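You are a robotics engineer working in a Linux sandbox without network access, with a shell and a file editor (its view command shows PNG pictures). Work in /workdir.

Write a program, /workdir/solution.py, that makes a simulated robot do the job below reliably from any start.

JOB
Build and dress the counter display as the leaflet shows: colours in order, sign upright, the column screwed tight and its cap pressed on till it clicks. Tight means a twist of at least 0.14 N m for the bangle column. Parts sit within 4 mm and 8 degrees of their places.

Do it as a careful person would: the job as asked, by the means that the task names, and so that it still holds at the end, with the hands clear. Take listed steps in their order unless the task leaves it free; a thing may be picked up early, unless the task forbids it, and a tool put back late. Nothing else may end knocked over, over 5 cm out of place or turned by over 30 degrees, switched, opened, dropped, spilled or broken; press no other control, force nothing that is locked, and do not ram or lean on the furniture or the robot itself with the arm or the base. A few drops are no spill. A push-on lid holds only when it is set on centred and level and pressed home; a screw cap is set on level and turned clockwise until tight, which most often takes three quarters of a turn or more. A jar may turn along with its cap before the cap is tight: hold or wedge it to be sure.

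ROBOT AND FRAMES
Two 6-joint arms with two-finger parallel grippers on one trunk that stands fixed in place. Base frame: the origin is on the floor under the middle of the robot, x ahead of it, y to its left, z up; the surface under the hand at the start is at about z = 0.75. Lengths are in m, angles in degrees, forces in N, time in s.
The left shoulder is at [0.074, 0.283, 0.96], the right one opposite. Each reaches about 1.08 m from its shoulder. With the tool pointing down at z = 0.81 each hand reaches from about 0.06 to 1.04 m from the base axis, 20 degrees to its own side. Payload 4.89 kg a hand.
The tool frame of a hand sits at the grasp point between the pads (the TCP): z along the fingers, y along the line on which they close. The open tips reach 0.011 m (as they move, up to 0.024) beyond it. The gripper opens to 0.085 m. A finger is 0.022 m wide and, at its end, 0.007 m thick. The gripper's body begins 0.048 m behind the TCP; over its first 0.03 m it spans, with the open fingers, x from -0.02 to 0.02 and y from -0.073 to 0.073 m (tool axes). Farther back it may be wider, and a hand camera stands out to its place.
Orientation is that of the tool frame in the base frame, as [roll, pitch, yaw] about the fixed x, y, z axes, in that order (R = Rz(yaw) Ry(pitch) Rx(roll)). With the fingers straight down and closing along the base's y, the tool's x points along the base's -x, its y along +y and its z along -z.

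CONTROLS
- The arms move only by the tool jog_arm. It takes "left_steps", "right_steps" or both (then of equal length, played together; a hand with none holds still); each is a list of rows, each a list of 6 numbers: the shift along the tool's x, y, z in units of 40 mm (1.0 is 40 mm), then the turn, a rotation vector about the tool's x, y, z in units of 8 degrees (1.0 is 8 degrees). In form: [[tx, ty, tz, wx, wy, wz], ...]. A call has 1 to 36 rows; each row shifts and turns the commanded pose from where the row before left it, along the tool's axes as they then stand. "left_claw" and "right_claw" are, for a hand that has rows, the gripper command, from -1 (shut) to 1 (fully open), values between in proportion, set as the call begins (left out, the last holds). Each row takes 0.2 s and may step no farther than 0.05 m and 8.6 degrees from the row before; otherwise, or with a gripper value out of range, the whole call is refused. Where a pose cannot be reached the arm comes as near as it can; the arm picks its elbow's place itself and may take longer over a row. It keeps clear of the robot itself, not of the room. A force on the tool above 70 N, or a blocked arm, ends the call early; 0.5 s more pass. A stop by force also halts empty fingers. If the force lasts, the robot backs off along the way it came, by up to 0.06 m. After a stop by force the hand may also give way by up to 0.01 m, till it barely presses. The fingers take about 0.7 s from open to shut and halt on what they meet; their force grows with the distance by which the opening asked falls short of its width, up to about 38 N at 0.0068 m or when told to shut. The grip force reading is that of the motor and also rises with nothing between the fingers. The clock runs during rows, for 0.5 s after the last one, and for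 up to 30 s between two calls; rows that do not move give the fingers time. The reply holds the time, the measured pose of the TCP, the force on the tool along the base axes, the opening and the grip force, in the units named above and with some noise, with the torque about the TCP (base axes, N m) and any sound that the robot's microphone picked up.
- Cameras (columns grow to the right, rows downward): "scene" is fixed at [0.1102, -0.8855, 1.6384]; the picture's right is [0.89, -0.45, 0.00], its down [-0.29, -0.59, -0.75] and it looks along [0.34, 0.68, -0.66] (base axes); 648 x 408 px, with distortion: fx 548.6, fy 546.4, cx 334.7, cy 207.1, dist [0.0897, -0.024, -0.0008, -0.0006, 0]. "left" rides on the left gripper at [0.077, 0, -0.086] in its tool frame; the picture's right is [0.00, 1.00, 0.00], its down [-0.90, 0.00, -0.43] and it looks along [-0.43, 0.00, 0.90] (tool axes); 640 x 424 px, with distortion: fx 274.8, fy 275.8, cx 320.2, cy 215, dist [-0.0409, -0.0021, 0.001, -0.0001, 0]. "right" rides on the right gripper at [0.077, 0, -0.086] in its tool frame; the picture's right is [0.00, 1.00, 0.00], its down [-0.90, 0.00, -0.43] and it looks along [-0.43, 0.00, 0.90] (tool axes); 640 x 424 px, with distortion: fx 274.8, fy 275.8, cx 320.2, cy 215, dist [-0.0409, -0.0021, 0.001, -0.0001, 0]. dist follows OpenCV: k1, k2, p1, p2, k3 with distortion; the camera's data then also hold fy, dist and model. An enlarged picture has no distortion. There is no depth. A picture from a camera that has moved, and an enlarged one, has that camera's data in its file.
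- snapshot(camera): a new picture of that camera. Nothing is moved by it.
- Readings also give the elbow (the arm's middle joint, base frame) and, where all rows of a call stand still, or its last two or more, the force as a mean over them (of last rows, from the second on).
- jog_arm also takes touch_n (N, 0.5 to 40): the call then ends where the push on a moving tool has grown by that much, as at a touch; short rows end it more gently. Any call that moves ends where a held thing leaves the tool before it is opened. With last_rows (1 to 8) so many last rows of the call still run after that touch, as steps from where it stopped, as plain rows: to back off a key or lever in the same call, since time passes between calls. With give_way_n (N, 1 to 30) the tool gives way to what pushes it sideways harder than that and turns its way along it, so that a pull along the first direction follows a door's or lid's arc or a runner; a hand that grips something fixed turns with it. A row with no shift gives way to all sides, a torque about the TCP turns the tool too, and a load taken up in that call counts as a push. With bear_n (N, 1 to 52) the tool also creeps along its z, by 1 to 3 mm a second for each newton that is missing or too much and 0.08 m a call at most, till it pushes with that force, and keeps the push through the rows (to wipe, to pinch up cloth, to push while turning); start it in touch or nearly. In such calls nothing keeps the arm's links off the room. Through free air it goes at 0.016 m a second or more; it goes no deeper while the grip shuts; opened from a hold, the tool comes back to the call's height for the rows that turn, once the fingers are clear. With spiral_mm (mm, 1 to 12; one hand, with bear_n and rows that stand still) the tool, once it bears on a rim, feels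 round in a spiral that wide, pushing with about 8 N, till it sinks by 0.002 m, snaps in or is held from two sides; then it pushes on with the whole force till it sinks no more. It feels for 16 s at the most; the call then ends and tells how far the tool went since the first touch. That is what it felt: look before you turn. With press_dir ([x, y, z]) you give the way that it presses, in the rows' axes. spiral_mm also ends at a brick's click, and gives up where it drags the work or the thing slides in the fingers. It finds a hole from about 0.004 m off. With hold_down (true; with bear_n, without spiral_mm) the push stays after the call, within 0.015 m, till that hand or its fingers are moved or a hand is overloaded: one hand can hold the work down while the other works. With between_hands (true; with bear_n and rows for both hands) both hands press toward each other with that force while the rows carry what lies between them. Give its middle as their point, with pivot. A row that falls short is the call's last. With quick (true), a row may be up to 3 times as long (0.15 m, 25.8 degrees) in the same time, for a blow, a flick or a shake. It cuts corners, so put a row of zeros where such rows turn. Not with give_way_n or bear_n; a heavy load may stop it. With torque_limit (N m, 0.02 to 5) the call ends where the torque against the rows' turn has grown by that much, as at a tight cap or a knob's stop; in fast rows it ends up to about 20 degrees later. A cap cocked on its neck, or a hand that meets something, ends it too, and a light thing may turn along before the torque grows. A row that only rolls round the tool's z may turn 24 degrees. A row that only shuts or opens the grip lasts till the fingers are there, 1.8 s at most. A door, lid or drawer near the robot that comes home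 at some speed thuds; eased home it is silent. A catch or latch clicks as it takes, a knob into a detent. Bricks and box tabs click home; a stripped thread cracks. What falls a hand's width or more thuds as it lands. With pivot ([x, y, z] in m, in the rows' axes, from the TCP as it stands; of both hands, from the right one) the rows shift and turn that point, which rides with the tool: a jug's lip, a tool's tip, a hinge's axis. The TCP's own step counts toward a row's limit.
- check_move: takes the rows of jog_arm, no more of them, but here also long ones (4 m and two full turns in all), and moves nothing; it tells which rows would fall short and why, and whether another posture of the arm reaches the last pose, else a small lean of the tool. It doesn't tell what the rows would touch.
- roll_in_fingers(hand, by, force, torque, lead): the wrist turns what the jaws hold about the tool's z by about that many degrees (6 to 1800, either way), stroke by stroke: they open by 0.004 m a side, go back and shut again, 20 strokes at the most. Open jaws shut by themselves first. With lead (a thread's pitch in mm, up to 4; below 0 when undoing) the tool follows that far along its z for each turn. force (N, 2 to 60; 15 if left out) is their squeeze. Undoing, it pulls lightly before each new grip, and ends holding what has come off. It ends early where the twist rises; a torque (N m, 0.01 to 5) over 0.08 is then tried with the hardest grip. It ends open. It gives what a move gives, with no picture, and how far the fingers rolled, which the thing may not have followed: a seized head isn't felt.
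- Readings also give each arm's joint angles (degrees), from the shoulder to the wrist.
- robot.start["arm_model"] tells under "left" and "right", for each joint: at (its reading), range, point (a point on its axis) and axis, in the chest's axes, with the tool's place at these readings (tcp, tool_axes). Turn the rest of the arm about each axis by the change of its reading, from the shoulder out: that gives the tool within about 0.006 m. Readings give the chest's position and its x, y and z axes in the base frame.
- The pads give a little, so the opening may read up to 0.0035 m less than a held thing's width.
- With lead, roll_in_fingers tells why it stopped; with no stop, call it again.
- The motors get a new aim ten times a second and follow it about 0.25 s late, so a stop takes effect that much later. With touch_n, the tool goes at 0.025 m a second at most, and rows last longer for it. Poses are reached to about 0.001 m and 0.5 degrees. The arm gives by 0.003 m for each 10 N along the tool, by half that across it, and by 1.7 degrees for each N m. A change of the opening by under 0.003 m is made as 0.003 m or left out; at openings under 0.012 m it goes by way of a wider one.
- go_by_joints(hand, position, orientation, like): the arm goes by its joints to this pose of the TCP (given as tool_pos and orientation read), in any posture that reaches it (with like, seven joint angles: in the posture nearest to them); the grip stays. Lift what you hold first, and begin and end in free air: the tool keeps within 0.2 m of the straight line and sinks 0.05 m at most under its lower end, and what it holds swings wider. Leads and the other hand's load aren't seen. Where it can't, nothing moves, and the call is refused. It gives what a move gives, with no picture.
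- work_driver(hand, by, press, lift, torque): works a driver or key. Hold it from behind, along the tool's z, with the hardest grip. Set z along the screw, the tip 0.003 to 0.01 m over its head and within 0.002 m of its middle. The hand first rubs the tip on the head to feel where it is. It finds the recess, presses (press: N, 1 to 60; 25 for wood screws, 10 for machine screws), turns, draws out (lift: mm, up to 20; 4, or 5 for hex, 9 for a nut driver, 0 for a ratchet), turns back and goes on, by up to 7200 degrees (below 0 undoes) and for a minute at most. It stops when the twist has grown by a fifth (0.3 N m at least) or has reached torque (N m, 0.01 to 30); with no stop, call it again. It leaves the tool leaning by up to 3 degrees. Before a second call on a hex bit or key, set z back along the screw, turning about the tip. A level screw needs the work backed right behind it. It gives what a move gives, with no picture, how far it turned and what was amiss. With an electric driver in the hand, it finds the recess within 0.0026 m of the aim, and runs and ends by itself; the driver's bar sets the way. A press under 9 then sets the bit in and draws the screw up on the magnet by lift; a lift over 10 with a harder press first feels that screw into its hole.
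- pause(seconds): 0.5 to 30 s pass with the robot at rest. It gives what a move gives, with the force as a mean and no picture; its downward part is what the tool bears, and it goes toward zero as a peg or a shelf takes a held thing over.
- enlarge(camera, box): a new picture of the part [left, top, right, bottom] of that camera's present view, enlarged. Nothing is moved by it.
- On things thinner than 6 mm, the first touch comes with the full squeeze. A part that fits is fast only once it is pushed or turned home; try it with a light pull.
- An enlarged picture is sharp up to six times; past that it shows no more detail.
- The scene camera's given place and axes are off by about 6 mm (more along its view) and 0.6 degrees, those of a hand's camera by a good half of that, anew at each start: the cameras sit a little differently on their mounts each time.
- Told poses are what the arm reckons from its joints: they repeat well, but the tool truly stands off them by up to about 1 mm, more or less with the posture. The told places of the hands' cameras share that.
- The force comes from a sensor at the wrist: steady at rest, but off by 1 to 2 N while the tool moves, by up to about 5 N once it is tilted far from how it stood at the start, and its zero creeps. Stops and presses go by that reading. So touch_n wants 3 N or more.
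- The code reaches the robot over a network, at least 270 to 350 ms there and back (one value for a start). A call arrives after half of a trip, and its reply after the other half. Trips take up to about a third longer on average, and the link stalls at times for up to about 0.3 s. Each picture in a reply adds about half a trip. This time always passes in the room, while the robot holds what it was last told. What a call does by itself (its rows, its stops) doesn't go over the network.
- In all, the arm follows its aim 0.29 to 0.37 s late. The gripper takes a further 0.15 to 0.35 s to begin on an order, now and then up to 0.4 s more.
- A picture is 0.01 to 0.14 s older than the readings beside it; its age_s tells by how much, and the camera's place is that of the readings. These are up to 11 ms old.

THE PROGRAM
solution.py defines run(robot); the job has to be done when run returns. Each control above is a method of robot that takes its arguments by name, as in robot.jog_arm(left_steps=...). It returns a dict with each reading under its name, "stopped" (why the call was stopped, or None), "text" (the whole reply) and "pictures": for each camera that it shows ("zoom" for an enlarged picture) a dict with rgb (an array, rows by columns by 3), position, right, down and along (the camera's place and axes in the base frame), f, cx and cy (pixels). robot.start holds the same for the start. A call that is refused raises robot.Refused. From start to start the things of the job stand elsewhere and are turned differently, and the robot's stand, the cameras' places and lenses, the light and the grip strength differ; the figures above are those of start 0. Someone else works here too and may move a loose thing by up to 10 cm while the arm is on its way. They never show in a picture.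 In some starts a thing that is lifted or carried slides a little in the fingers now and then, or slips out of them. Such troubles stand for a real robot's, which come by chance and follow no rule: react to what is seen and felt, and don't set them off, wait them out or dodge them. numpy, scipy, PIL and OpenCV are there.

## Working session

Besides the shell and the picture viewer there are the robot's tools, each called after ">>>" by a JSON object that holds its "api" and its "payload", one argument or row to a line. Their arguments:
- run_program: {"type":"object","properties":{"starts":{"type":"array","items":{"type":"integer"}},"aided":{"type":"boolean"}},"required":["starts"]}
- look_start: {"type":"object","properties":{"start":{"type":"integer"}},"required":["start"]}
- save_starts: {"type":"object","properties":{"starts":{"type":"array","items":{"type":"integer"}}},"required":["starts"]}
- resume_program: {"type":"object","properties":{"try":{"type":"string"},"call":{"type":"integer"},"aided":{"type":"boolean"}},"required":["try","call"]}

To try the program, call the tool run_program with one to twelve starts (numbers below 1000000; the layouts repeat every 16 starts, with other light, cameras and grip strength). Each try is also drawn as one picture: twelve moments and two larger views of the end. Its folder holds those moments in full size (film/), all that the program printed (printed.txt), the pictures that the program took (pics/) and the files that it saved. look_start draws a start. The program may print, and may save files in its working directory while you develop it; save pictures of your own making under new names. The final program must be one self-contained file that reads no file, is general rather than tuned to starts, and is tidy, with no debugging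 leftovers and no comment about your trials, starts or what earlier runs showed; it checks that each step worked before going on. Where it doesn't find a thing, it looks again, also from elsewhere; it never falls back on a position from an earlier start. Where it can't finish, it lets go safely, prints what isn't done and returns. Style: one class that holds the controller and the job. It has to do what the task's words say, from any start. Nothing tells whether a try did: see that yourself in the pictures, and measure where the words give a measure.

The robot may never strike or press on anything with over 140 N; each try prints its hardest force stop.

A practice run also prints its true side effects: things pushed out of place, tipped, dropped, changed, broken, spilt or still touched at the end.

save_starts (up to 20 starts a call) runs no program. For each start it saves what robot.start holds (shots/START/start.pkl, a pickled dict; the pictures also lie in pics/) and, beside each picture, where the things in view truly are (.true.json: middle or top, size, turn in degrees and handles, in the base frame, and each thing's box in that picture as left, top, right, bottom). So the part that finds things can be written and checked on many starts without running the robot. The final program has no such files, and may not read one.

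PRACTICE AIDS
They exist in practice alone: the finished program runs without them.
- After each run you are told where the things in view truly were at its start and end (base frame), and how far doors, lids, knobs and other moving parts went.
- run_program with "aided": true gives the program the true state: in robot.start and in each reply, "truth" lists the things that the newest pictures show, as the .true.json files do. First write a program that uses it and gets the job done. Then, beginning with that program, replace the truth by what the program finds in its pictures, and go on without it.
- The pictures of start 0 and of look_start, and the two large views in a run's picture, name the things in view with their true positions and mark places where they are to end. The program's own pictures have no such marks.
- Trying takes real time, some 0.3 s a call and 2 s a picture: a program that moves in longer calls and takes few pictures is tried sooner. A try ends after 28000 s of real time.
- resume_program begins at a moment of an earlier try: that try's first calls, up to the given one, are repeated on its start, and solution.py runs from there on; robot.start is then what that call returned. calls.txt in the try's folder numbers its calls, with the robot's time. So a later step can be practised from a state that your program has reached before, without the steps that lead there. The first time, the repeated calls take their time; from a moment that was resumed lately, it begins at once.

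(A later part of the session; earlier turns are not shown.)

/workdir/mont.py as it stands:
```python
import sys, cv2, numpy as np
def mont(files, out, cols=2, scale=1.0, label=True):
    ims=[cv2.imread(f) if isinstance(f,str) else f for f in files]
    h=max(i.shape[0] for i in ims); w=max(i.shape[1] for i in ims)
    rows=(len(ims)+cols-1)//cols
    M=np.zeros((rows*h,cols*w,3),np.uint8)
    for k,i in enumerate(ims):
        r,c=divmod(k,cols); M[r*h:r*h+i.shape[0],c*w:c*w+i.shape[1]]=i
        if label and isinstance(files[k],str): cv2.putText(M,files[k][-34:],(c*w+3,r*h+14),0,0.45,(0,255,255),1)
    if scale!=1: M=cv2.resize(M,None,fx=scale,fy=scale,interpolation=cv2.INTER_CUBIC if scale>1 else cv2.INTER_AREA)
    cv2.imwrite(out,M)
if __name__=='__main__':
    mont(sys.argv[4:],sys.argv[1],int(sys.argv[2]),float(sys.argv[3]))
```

View /workdir/v/a.png

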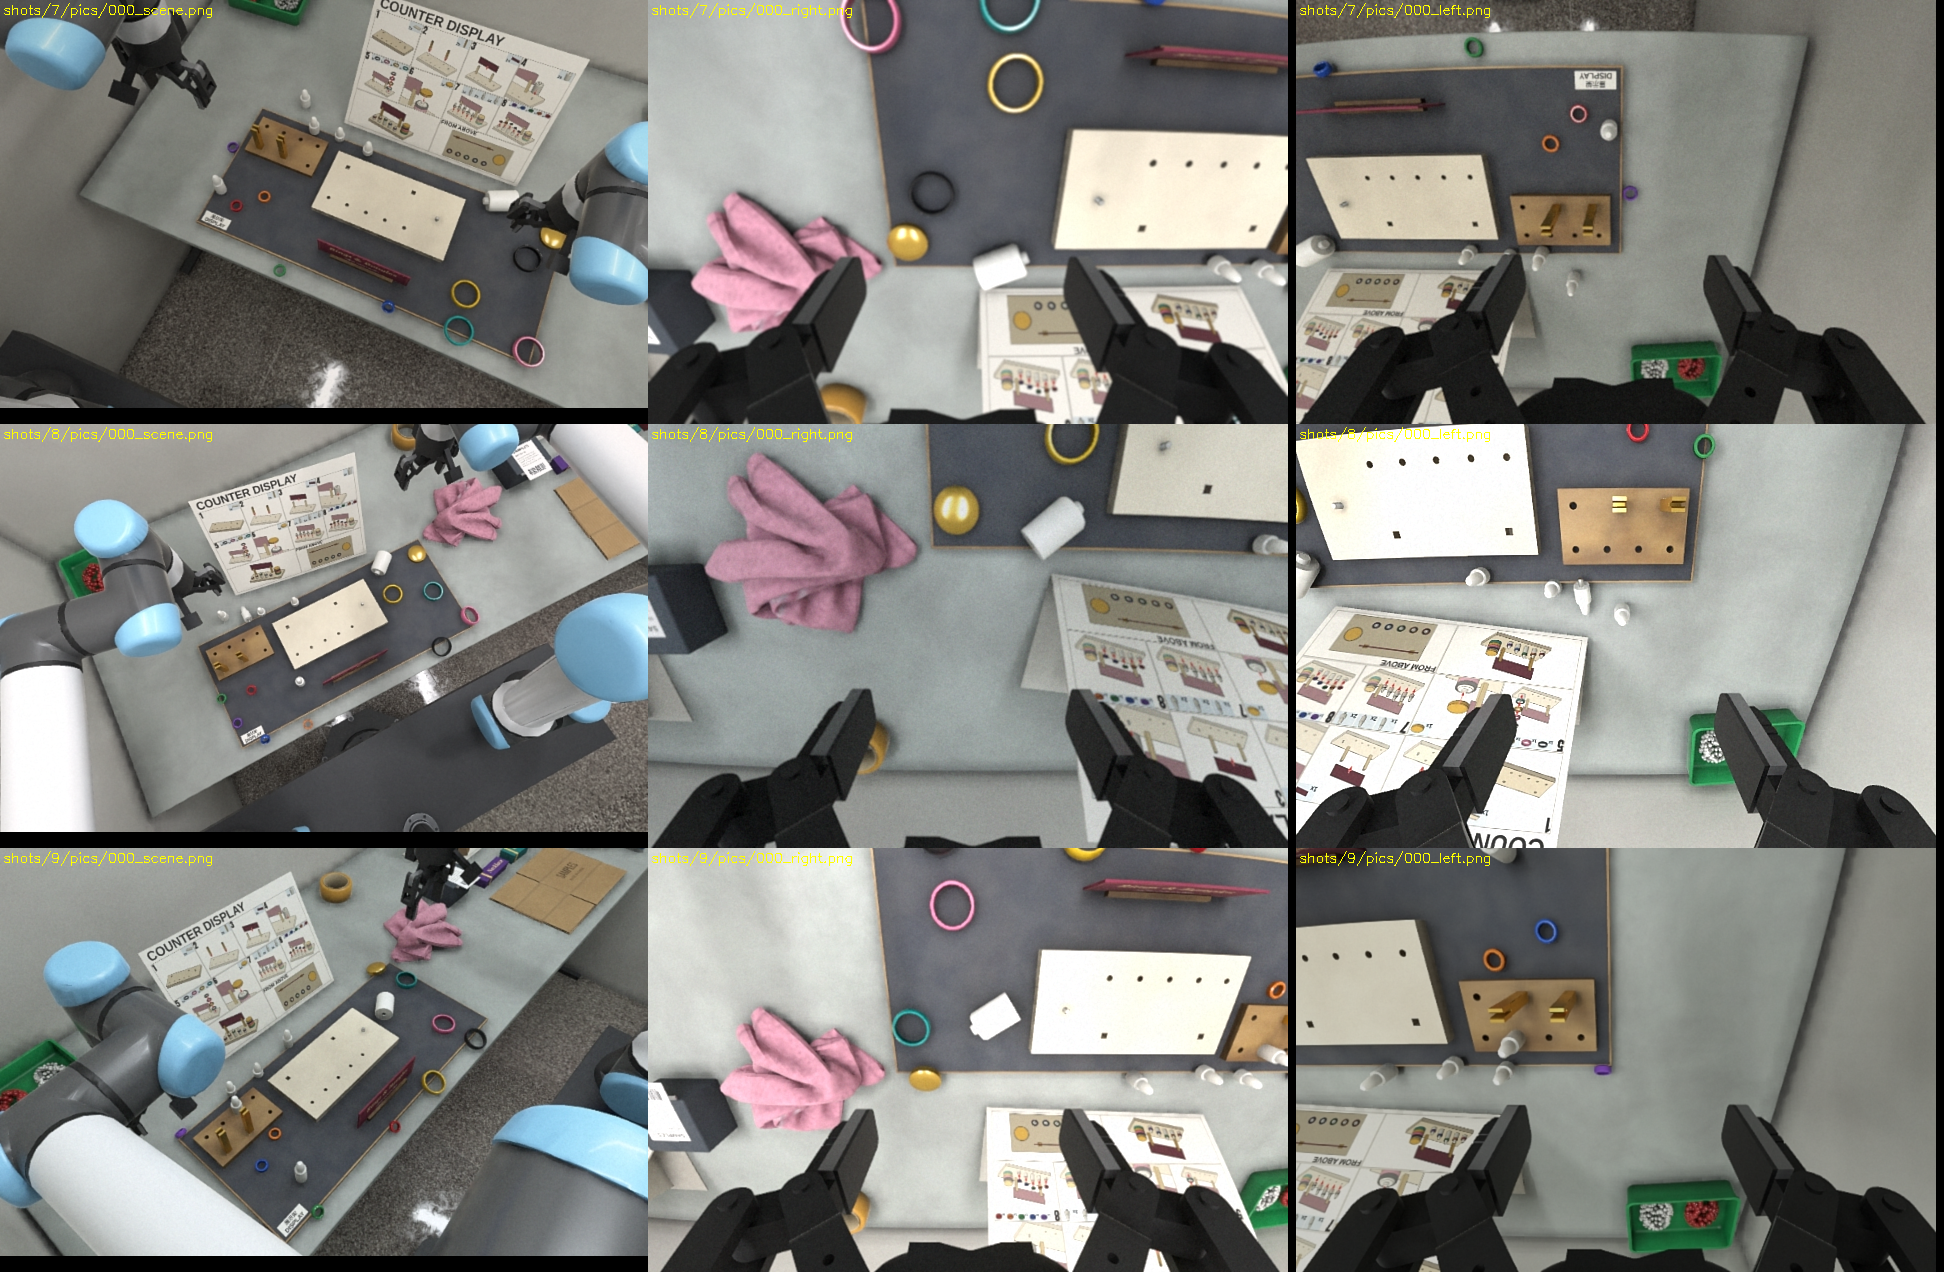

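View /workdir/v/b.png

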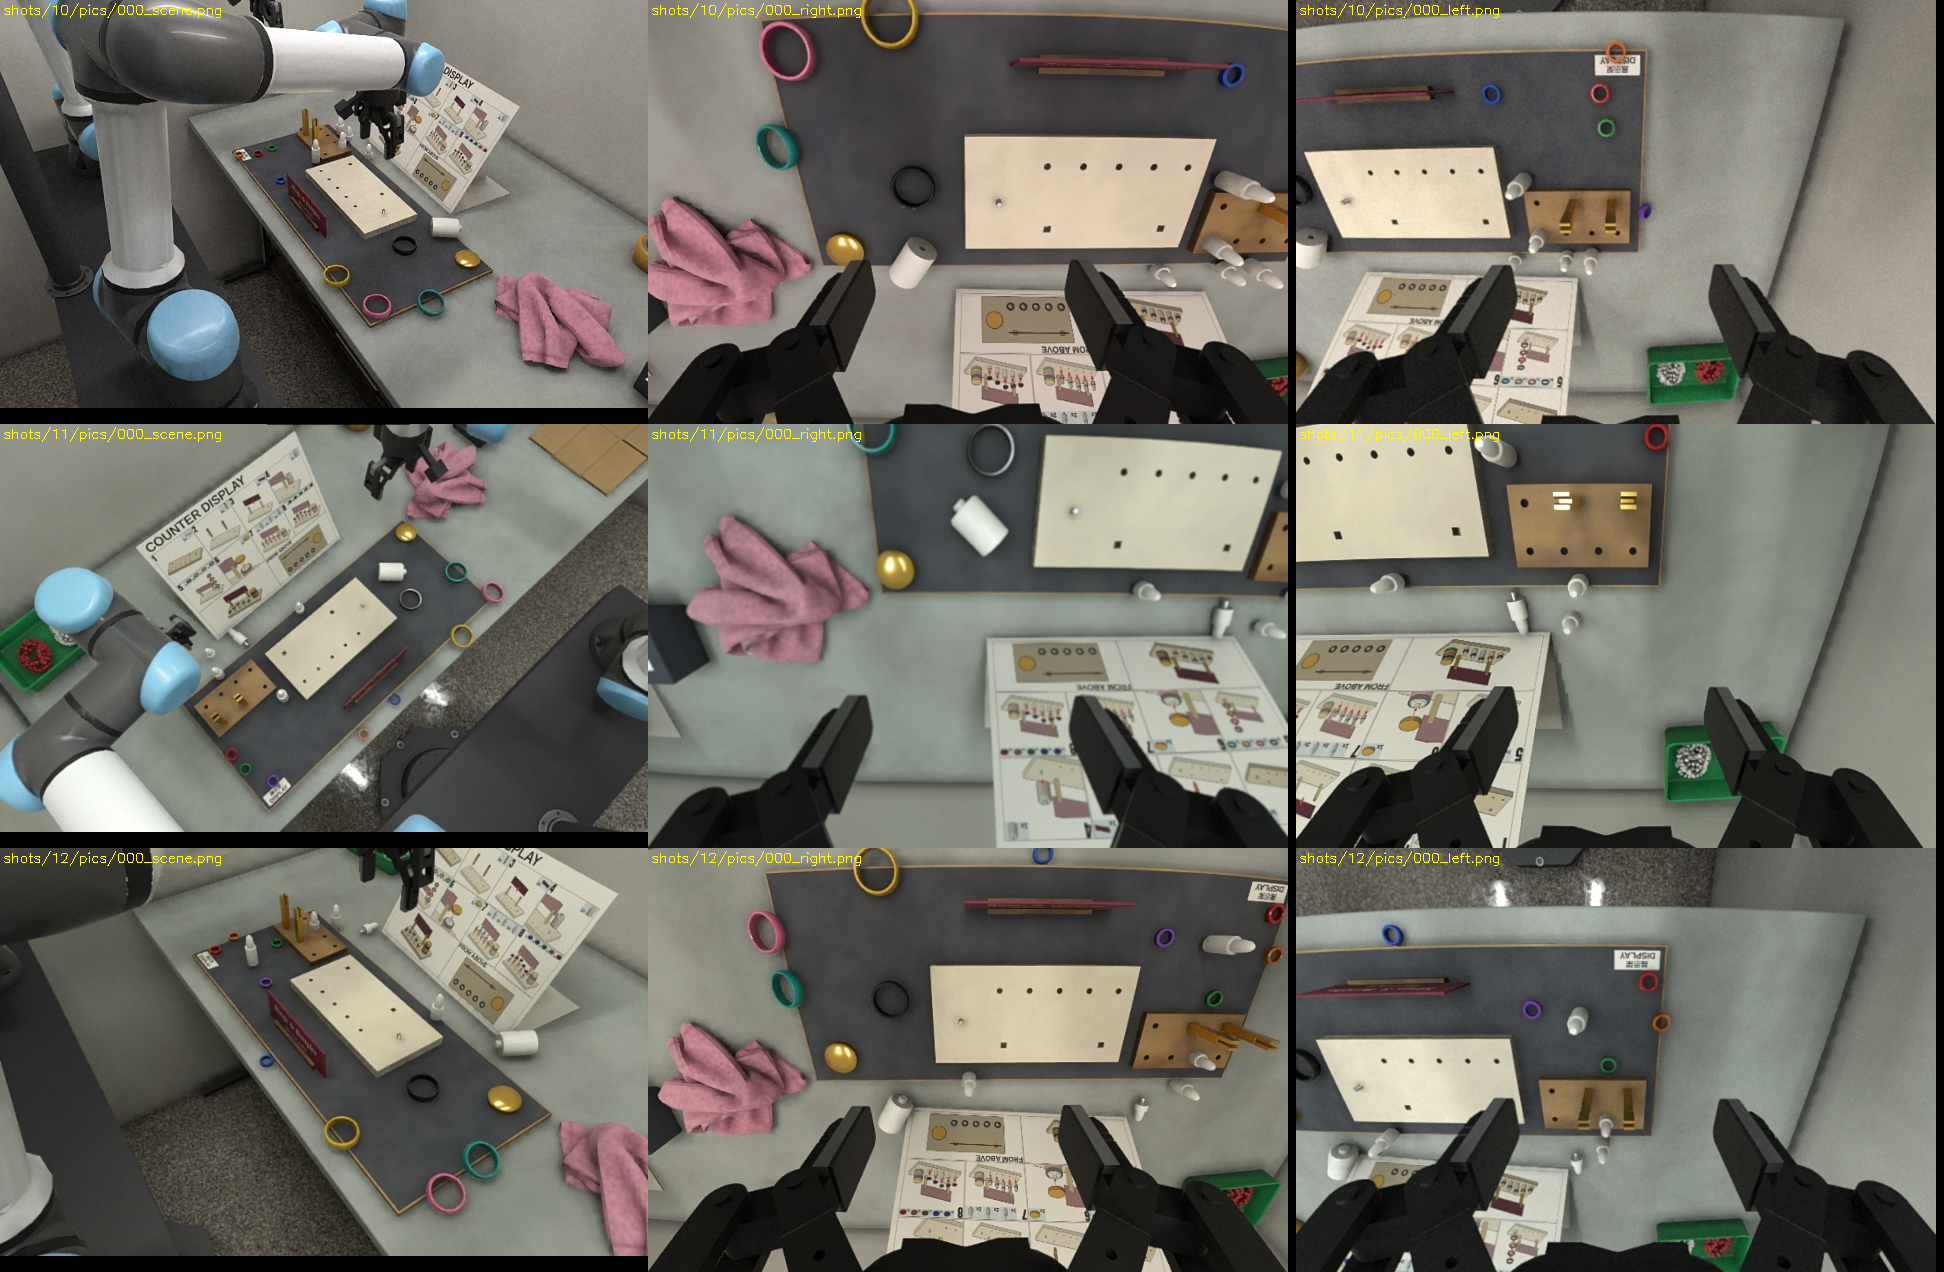

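View /workdir/v/c.png

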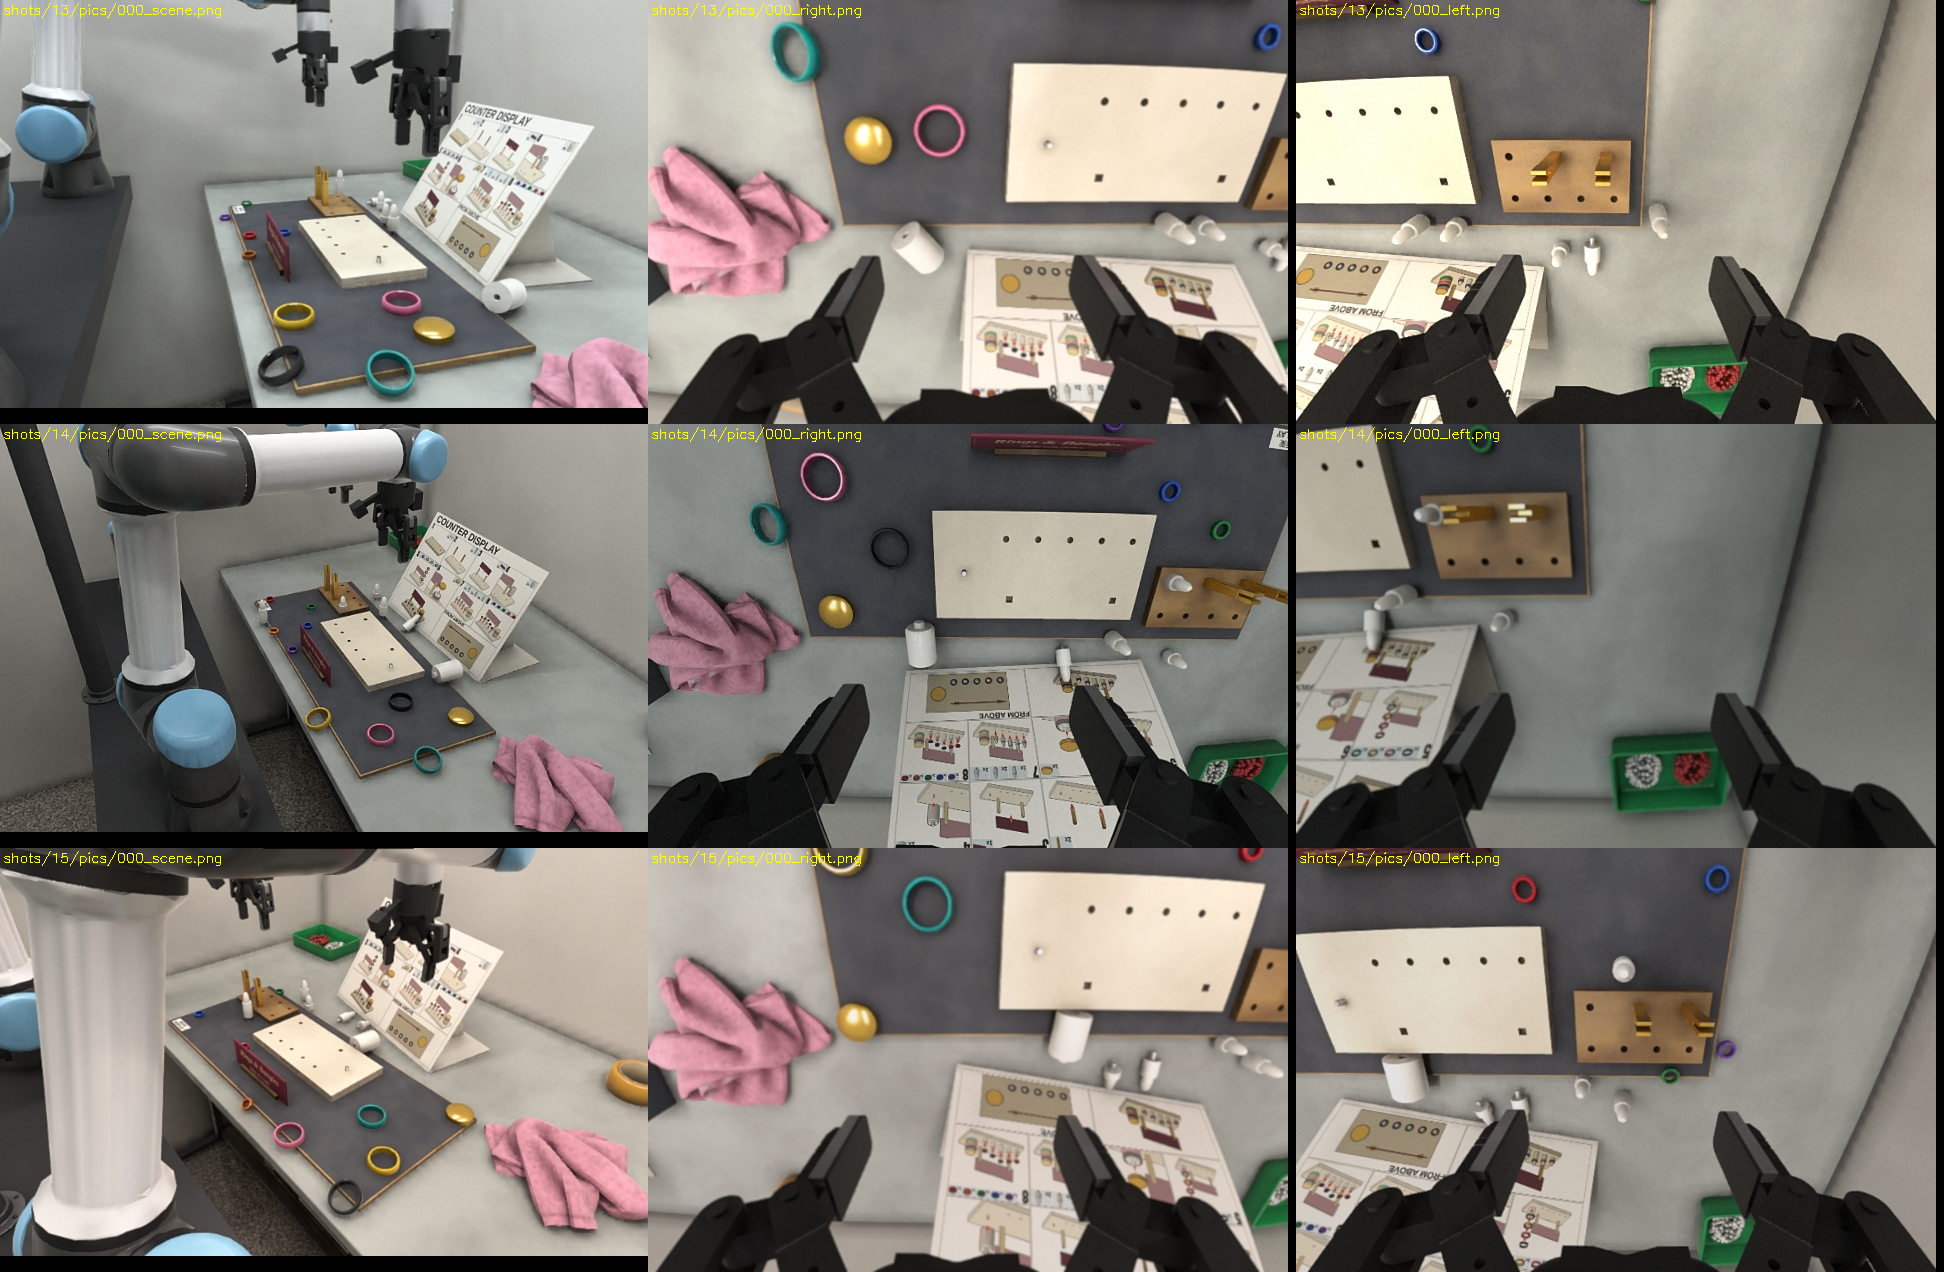

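```bash
cd /workdir; cat > base.py <<'E'
import numpy as np, cv2, pickle
from scipy.spatial.transform import Rotation as Rot
def Rof(o): return Rot.from_euler('xyz',o,degrees=True).as_matrix()
def down(yaw=0,pitch=0):
    return Rot.from_euler('z',yaw,degrees=True).as_matrix()@Rot.from_euler('y',pitch,degrees=True).as_matrix()@np.diag([-1.,1,-1])
class B:
    def __init__(s,robot):
        s.r=robot; s.last=robot.start
        s.cmd={h:(np.array(s.last[h+'_tool_pos']),Rof(s.last[h+'_orientation'])) for h in('left','right')}
    def rows(s,h,p,R,step=0.045,ang=8):
        p0,R0=s.cmd[h]; p=np.array(p,float)
        rv=Rot.from_matrix(R0.T@R).as_rotvec(degrees=True)
        n=max(1,int(np.ceil(max(np.linalg.norm(p-p0)/step,np.linalg.norm(rv)/ang))))
        out=[]
        for i in range(n):
            Ri=R0@Rot.from_rotvec(rv*i/n,degrees=True).as_matrix()
            out.append(list(Ri.T@(p-p0)/n/0.04)+list(rv/n/8))
        return out
    def go(s,h,p,R=None,claw=None,**k):
        if R is None: R=s.cmd[h][1]
        rows=s.rows(h,p,R)
        a={h+'_steps':[[float(x) for x in r] for r in rows]}
        if claw is not None: a[h+'_claw']=claw
        s.last=s.r.jog_arm(**a,**k); s.cmd[h]=(np.array(p,float),R)
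        return s.last
E
cat base.py > solution.py; cat >> solution.py <<'E'
def run(robot):
    b=B(robot)
    print(robot.start.get('truth'))
    r=b.go('right',[0.72,-0.05,1.05],down(0,-20)); print(r['text']); print(r.keys(), r['pictures'].keys())
    r=robot.snapshot(camera='right'); print(r['text'])
    r=b.go('right',[0.80,0.0,1.0],down(0,-20)); print(r['text'])
    r=robot.snapshot(camera='right')
    r=robot.enlarge(camera='right',box=[200,0,520,212]); print(r['text']); print({k:v for k,v in r['pictures']['zoom'].items() if k!='rgb'}, r['pictures']['zoom']['rgb'].shape)
    r=robot.enlarge(camera='right',box=[200,150,520,362])
    r=robot.enlarge(camera='scene',box=[400,40,560,220])
E
```

```text
(no output)
```

>>> {"api": "run_program", "payload": {
  "starts": [0],
  "aided": true
}}

```text
start 0: the program ran to its end; ended at 5 s after 7 calls; force stops 0; side effects: none; picture: runs/002_start0/film.png
truly, at the start (base frame, m): short ring post middle [0.754, 0.304, 0.788], turned 121.0 degrees; resin ring middle [0.695, 0.439, 0.755], turned 180.0 degrees; medium ring post middle [0.784, 0.223, 0.766], turned 24.0 degrees; resin ring middle [0.517, 0.189, 0.767], turned -147.0 degrees; tall ring post middle [0.527, 0.34, 0.802], turned -154.0 degrees; resin ring middle [0.634, 0.43, 0.761], turned 22.0 degrees; medium ring post middle [0.758, 0.106, 0.795], turned -136.0 degrees; resin ring middle [0.414, 0.202, 0.755], turned -85.0 degrees; short ring post middle [0.66, 0.251, 0.79], turned -90.0 degrees; resin ring middle [0.778, 0.412, 0.755], turned -86.0 degrees; sign holder middle [0.66, 0.37, 0.812], turned -90.0 degrees; sign holder middle [0.66, 0.31, 0.812], turned -90.0 degrees; display sign middle [0.495, 0.05, 0.794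], turned -90.0 degrees; small resin bangle middle [0.62, -0.26, 0.769], turned -90.0 degrees; small resin bangle middle [0.461, -0.165, 0.769], turned -129.0 degrees; small resin bangle middle [0.54, -0.302, 0.769], turned 76.0 degrees
truly, at the end (base frame, m): short ring post middle [0.754, 0.304, 0.788], turned 121.0 degrees; resin ring middle [0.695, 0.439, 0.755], turned 180.0 degrees; medium ring post middle [0.784, 0.223, 0.766], turned 24.0 degrees; resin ring middle [0.517, 0.189, 0.767], turned -147.0 degrees; tall ring post middle [0.527, 0.34, 0.802], turned -154.0 degrees; resin ring middle [0.634, 0.43, 0.761], turned 22.0 degrees; medium ring post middle [0.758, 0.106, 0.795], turned -136.0 degrees; resin ring middle [0.414, 0.202, 0.755], turned -85.0 degrees; short ring post middle [0.66, 0.251, 0.79], turned -90.0 degrees; resin ring middle [0.778, 0.412, 0.755], turned -86.0 degrees; sign holder middle [0.66, 0.37, 0.812], turned -90.0 degrees; sign holder middle [0.66, 0.31, 0.812], turned -90.0 degrees; display sign middle [0.495, 0.05, 0.794], turned -90.0 degrees; small resin bangle middle [0.62, -0.26, 0.769], turned -90.0 degrees; small resin bangle middle [0.461, -0.165, 0.769], turned -129.0 degrees; small resin bangle middle [0.54, -0.302, 0.769], turned 76.0 degrees
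0, 'foot_top_z': [0.762, 0.776]}, {'name': 'small resin bangle', 'centre': [0.54, -0.302, 0.769], 'size': [0.057, 0.057, 0.014], 'yaw': 76.0, 'tilt': 0, 'foot_top_z': [0.762, 0.776]}]
time_s: 1.4
left_tool_pos: [0.5439, 0.3358, 1.0127]
left_orientation: [180.0, -0.1, -180.0]
left_force: [0.5, 1.1, 0.1]
left_moment: [-0.14, 0.08, 0.02]
left_opening: 0.0851
left_gripper_force: 0.1
left_joint angles: [-5.9, 0.4, 0.0, 109.0, 109.3, 90.0, -6.0]
left_elbow: [0.0639, 0.4132, 1.385]
right_tool_pos: [0.7197, -0.0493, 1.0505]
right_orientation: [-179.8, 19.7, 180.0]
right_force: [0.0, 0.0, -0.3]
right_moment: [-0.01, -0.01, 0.01]
right_opening: 0.0851
right_gripper_force: 0.1
right_joint angles: [21.5, 27.7, 0.0, 75.5, 121.6, 97.3, 20.4]
right_elbow: [0.241, -0.341, 1.3359]
right joints allow a turn about the tool's z of: [150.0, -190.0]
chest position: [-0.0001, 0.0003, 0.96]
chest axes: [[1.0, 0.0001, 0.0], [-0.0001, 1.0, -0.0001], [0.0, 0.0001, 1.0]]
dict_keys(['stopped', 'text', 'time_s', 'left_tool_pos', 'left_orientation', 'left_force', 'left_moment', 'left_opening', 'left_gripper_force', 'left_joint angles', 'left_elbow', 'right_tool_pos', 'right_orientation', 'right_force', 'right_moment', 'right_opening', 'right_gripper_force', 'right_joint angles', 'right_elbow', "right joints allow a turn about the tool's z of", 'chest position', 'chest axes', 'truth', 'pictures']) dict_keys([])
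taken
time_s: 3.3
left_tool_pos: [0.5439, 0.3356, 1.0127]
left_orientation: [180.0, 0.0, -180.0]
left_force: [-0.1, 0.8, 0.2]
left_moment: [-0.08, -0.01, 0.02]
left_opening: 0.0851
left_gripper_force: 0.0
left_joint angles: [-5.9, 0.4, 0.0, 109.0, 109.4, 90.0, -6.0]
left_elbow: [0.0639, 0.4132, 1.385]
right_tool_pos: [0.8002, 0.0002, 1.0005]
right_orientation: [-179.8, 19.7, 180.0]
right_force: [-0.6, -0.2, 0.1]
right_moment: [0.03, -0.06, 0.02]
right_opening: 0.0851
right_gripper_force: 0.1
right_joint angles: [22.7, 43.0, 0.0, 57.8, 119.1, 97.7, 21.6]
right_elbow: [0.3249, -0.3022, 1.2709]
right joints allow a turn about the tool's z of: [150.0, -190.0]
chest position: [-0.0001, 0.0002, 0.96]
chest axes: [[1.0, 0.0001, 0.0001], [-0.0001, 1.0, 0.0], [-0.0001, 0.0, 1.0]]
1.88 times; it has an f, cx and cy of its own
{'position': array([6.9810e-01, 9.0000e-04, 1.0549e+00]), 'right': array([ 9.0e-04,  1.0e+00, -1.1e-03]), 'down': array([7.014e-01, 2.000e-04, 7.128e-01]), 'along': array([ 0.7128, -0.0014, -0.7014]), 'f': 516.4, 'cx': 238.1, 'cy': 427.9, 'age_s': 0.097} (422, 640, 3)
```

>>> {"api": "look_start", "payload": {
  "start": 4
}}

```text
time_s: 0.0
left_tool_pos: [0.5945, 0.3671, 1.019]
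left_orientation: [179.9, 0.1, -179.9]
left_force: [0.0, 0.0, 0.0]
left_moment: [0.0, 0.0, 0.0]
left_opening: 0.0851
left_gripper_force: 0.1
left_joint angles: [-8.8, 6.4, 0.0, 101.7, 108.2, 90.0, -8.7]
left_elbow: [0.1071, 0.42, 1.382]
right_tool_pos: [0.5477, -0.1188, 1.0949]
right_orientation: [179.9, 0.0, -180.0]
right_force: [0.0, 0.0, 0.0]
right_moment: [0.0, 0.0, 0.0]
right_opening: 0.0851
right_gripper_force: 0.0
right_joint angles: [18.2, 9.1, 0.0, 87.2, 96.3, 89.9, 18.2]
right_elbow: [0.122, -0.3922, 1.3801]
chest position: [-0.0, -0.0001, 0.9598]
chest axes: [[1.0, 0.0004, 0.0], [-0.0004, 1.0, 0.0], [0.0, 0.0, 1.0]]
pictures: runs/003_start4/pics/000_scene.png, runs/003_start4/pics/000_right.png, runs/003_start4/pics/000_left.png
```

```bash
cd /workdir; ls -R runs/002_start0; cat runs/002_start0/calls.txt; python3 mont.py v/a.png 3 1 runs/002_start0/pics/*[^0]_*.png
```

```text
runs/002_start0:
calls.txt
film
film.png
pics
printed.txt
solution.py

runs/002_start0/film:
00_0s.png
01_0s.png
02_0s.png
03_0s.png
04_0s.png
05_0s.png
06_5s.png
07_5s.png
08_5s.png
09_5s.png
10_5s.png
11_5s.png

runs/002_start0/pics:
000_left.json
000_left.png
000_right.json
000_right.png
000_scene.json
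000_scene.png
002_right.json
002_right.png
004_right.json
004_right.png
005_zoom.json
005_zoom.png
006_zoom.json
006_zoom.png
007_zoom.json
007_zoom.png
1 1.4 s jog_arm
2 1.7 s snapshot
3 3.3 s jog_arm
4 3.6 s snapshot
5 4.0 s enlarge
6 4.4 s enlarge
7 4.9 s enlarge
```

View /workdir/v/a.png

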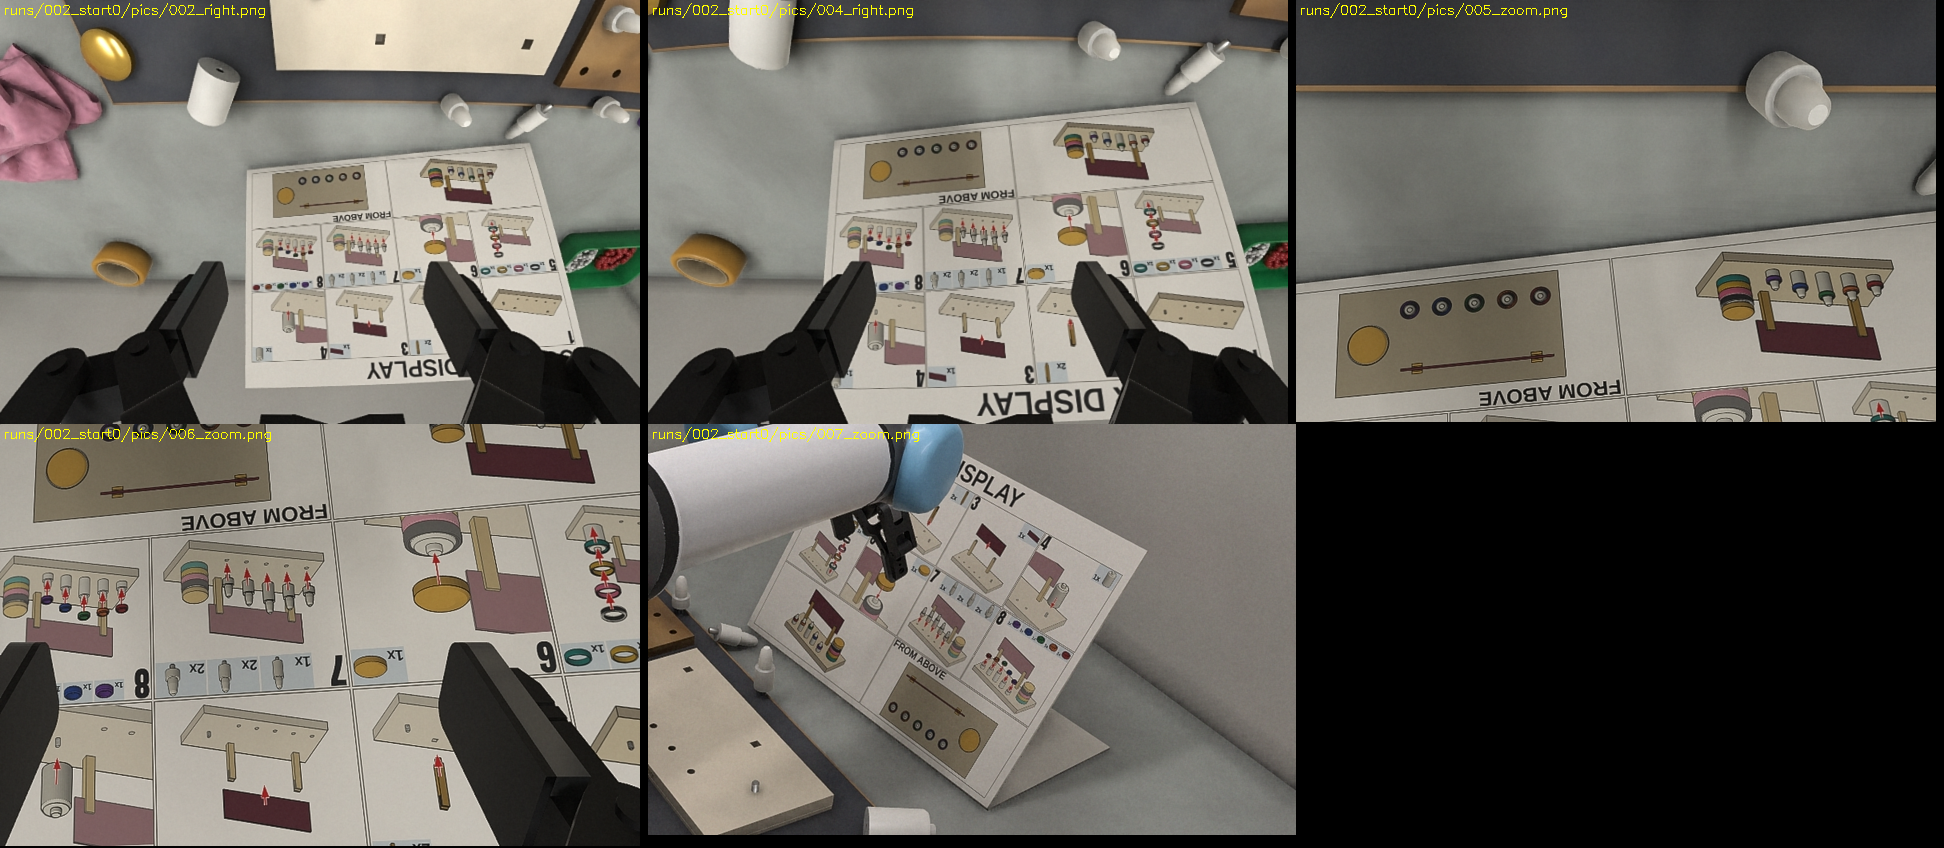

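View /workdir/runs/002_start0/film.png

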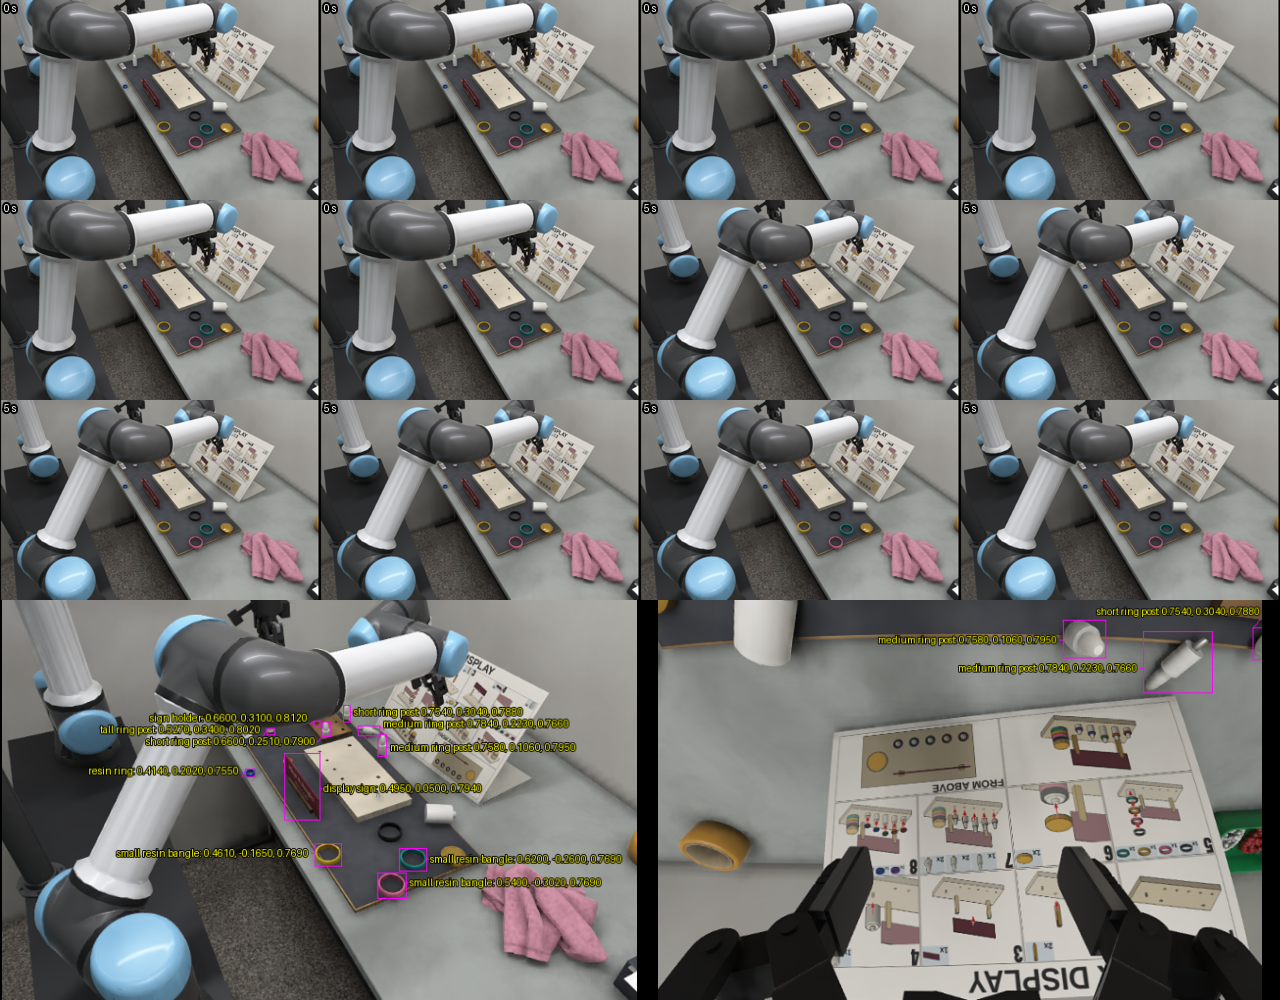

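```bash
cd /workdir; cat base.py > solution.py; cat >> solution.py <<'E'
def run(robot):
    b=B(robot)
    r=b.go('right',[0.78,0.03,1.12],down(0,-35)); print(r['text'])
    r=robot.snapshot(camera='right')
    r=b.go('right',[0.84,0.03,1.09],down(0,-40)); print(r['text'])
    r=robot.snapshot(camera='right')
    for y in (20,110,200):
        for x in (180,320):
            robot.enlarge(camera='right',box=[x,y,x+150,y+100])
E
```

```text
(no output)
```

>>> {"api": "run_program", "payload": {
  "starts": [0],
  "aided": true
}}

```text
start 0: the program ran to its end; ended at 9 s after 10 calls; force stops 0; side effects: none; picture: runs/004_start0/film.png
truly, at the start (base frame, m): short ring post middle [0.754, 0.304, 0.788], turned 121.0 degrees; resin ring middle [0.695, 0.439, 0.755], turned 180.0 degrees; medium ring post middle [0.784, 0.223, 0.766], turned 24.0 degrees; resin ring middle [0.517, 0.189, 0.767], turned -147.0 degrees; tall ring post middle [0.527, 0.34, 0.802], turned -154.0 degrees; resin ring middle [0.634, 0.43, 0.761], turned 22.0 degrees; medium ring post middle [0.758, 0.106, 0.795], turned -136.0 degrees; resin ring middle [0.414, 0.202, 0.755], turned -85.0 degrees; short ring post middle [0.66, 0.251, 0.79], turned -90.0 degrees; resin ring middle [0.778, 0.412, 0.755], turned -86.0 degrees; sign holder middle [0.66, 0.37, 0.812], turned -90.0 degrees; sign holder middle [0.66, 0.31, 0.812], turned -90.0 degrees; display sign middle [0.495, 0.05, 0.794], turned -90.0 degrees; small resin bangle middle [0.62, -0.26, 0.769], turned -90.0 degrees; small resin bangle middle [0.461, -0.165, 0.769], turned -129.0 degrees; small resin bangle middle [0.54, -0.302, 0.769], turned 76.0 degrees
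truly, at the end (base frame, m): short ring post middle [0.754, 0.304, 0.788], turned 121.0 degrees; resin ring middle [0.695, 0.439, 0.755], turned 180.0 degrees; medium ring post middle [0.784, 0.223, 0.766], turned 24.0 degrees; resin ring middle [0.517, 0.189, 0.767], turned -147.0 degrees; tall ring post middle [0.527, 0.34, 0.802], turned -154.0 degrees; resin ring middle [0.634, 0.43, 0.761], turned 22.0 degrees; medium ring post middle [0.758, 0.106, 0.795], turned -136.0 degrees; resin ring middle [0.414, 0.202, 0.755], turned -85.0 degrees; short ring post middle [0.66, 0.251, 0.79], turned -90.0 degrees; resin ring middle [0.778, 0.412, 0.755], turned -86.0 degrees; sign holder middle [0.66, 0.37, 0.812], turned -90.0 degrees; sign holder middle [0.66, 0.31, 0.812], turned -90.0 degrees; display sign middle [0.495, 0.05, 0.794], turned -90.0 degrees; small resin bangle middle [0.62, -0.26, 0.769], turned -90.0 degrees; small resin bangle middle [0.461, -0.165, 0.769], turned -129.0 degrees; small resin bangle middle [0.54, -0.302, 0.769], turned 76.0 degrees
time_s: 2.9
left_tool_pos: [0.544, 0.3355, 1.0126]
left_orientation: [180.0, -0.1, -180.0]
left_force: [-0.1, 0.3, -0.1]
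left_moment: [-0.01, -0.02, 0.01]
left_opening: 0.0851
left_gripper_force: 0.1
left_joint angles: [-5.9, 0.4, 0.0, 109.0, 109.3, 90.0, -6.0]
left_elbow: [0.0639, 0.4132, 1.385]
right_tool_pos: [0.7809, 0.0296, 1.1199]
right_orientation: [-180.0, 35.2, -179.8]
right_force: [-0.4, 0.0, -0.6]
right_moment: [-0.03, -0.04, 0.03]
right_opening: 0.0851
right_gripper_force: 0.1
right_joint angles: [27.2, 35.7, 0.0, 60.3, 128.1, 105.2, 22.6]
right_elbow: [0.277, -0.301, 1.3049]
right joints allow a turn about the tool's z of: [150.0, -190.0]
chest position: [0.0, 0.0002, 0.96]
chest axes: [[1.0, 0.0, 0.0], [0.0, 1.0, 0.0], [0.0, 0.0, 1.0]]
time_s: 5.5
left_tool_pos: [0.544, 0.3355, 1.0126]
left_orientation: [180.0, -0.1, -180.0]
left_force: [0.4, -0.1, -0.4]
left_moment: [0.05, 0.04, 0.01]
left_opening: 0.0851
left_gripper_force: 0.0
left_joint angles: [-5.9, 0.4, 0.0, 109.0, 109.3, 90.0, -6.0]
left_elbow: [0.0639, 0.4132, 1.385]
right_tool_pos: [0.8399, 0.0301, 1.0905]
right_orientation: [179.9, 40.0, -180.0]
right_force: [-0.9, 0.1, -0.3]
right_moment: [-0.06, -0.07, 0.02]
right_opening: 0.0851
right_gripper_force: 0.1
right_joint angles: [25.7, 43.0, 0.0, 55.1, 135.2, 106.1, 20.3]
right_elbow: [0.3181, -0.288, 1.271]
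right joints allow a turn about the tool's z of: [150.0, -190.0]
chest position: [0.0, 0.0002, 0.96]
chest axes: [[1.0, 0.0, 0.0], [0.0, 1.0, 0.0], [0.0, 0.0, 1.0]]
```

```bash
cd /workdir; python3 - <<'E'
import cv2,glob
from mont import mont
fs=sorted(glob.glob('runs/004_start0/pics/0*[^0]_*.png')+glob.glob('runs/004_start0/pics/010_*.png'))
mont([cv2.rotate(cv2.imread(f),cv2.ROTATE_180) for f in fs[::-1]],'v/a.png',2)
E
```

```text
(no output)
```

View /workdir/v/a.png

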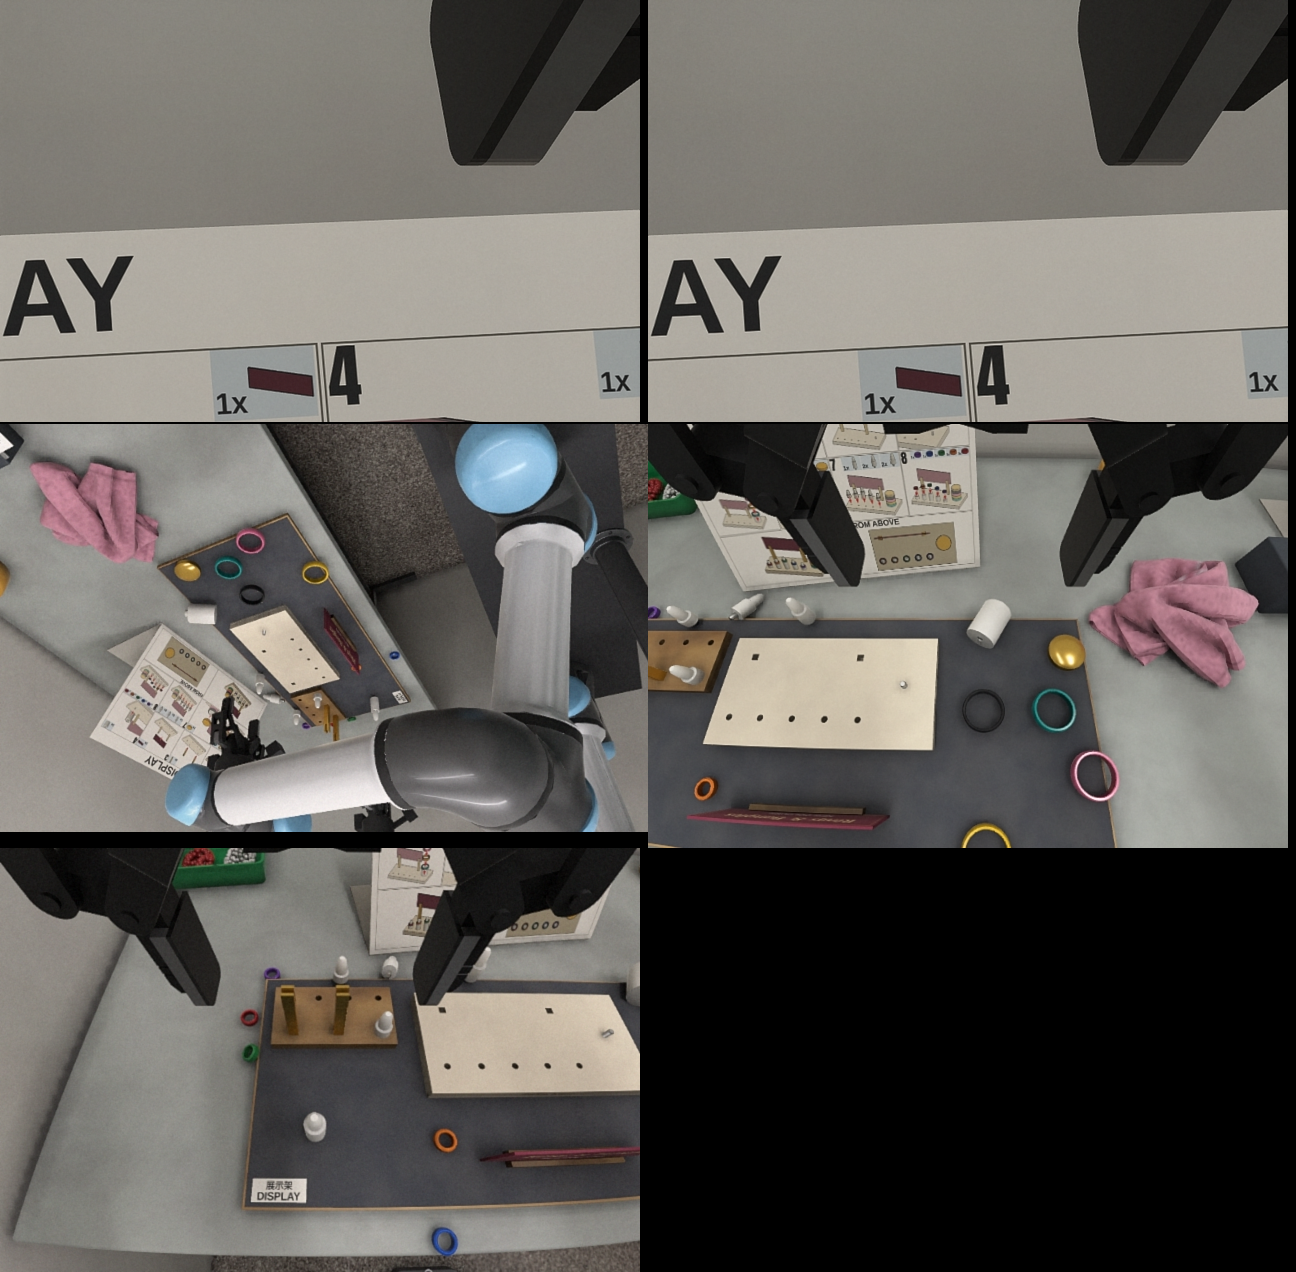

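```bash
cd /workdir; python3 - <<'E'
import cv2,glob
from mont import mont
fs=[f for f in sorted(glob.glob('runs/004_start0/pics/*.png')) if '000_' not in f]
print(fs)
mont([cv2.rotate(cv2.imread(f),cv2.ROTATE_180) for f in fs[::-1]],'v/a.png',2)
E
```

```text
['runs/004_start0/pics/002_right.png', 'runs/004_start0/pics/005_right.png', 'runs/004_start0/pics/006_zoom.png', 'runs/004_start0/pics/007_zoom.png', 'runs/004_start0/pics/008_zoom.png', 'runs/004_start0/pics/009_zoom.png', 'runs/004_start0/pics/010_zoom.png', 'runs/004_start0/pics/011_zoom.png']
```

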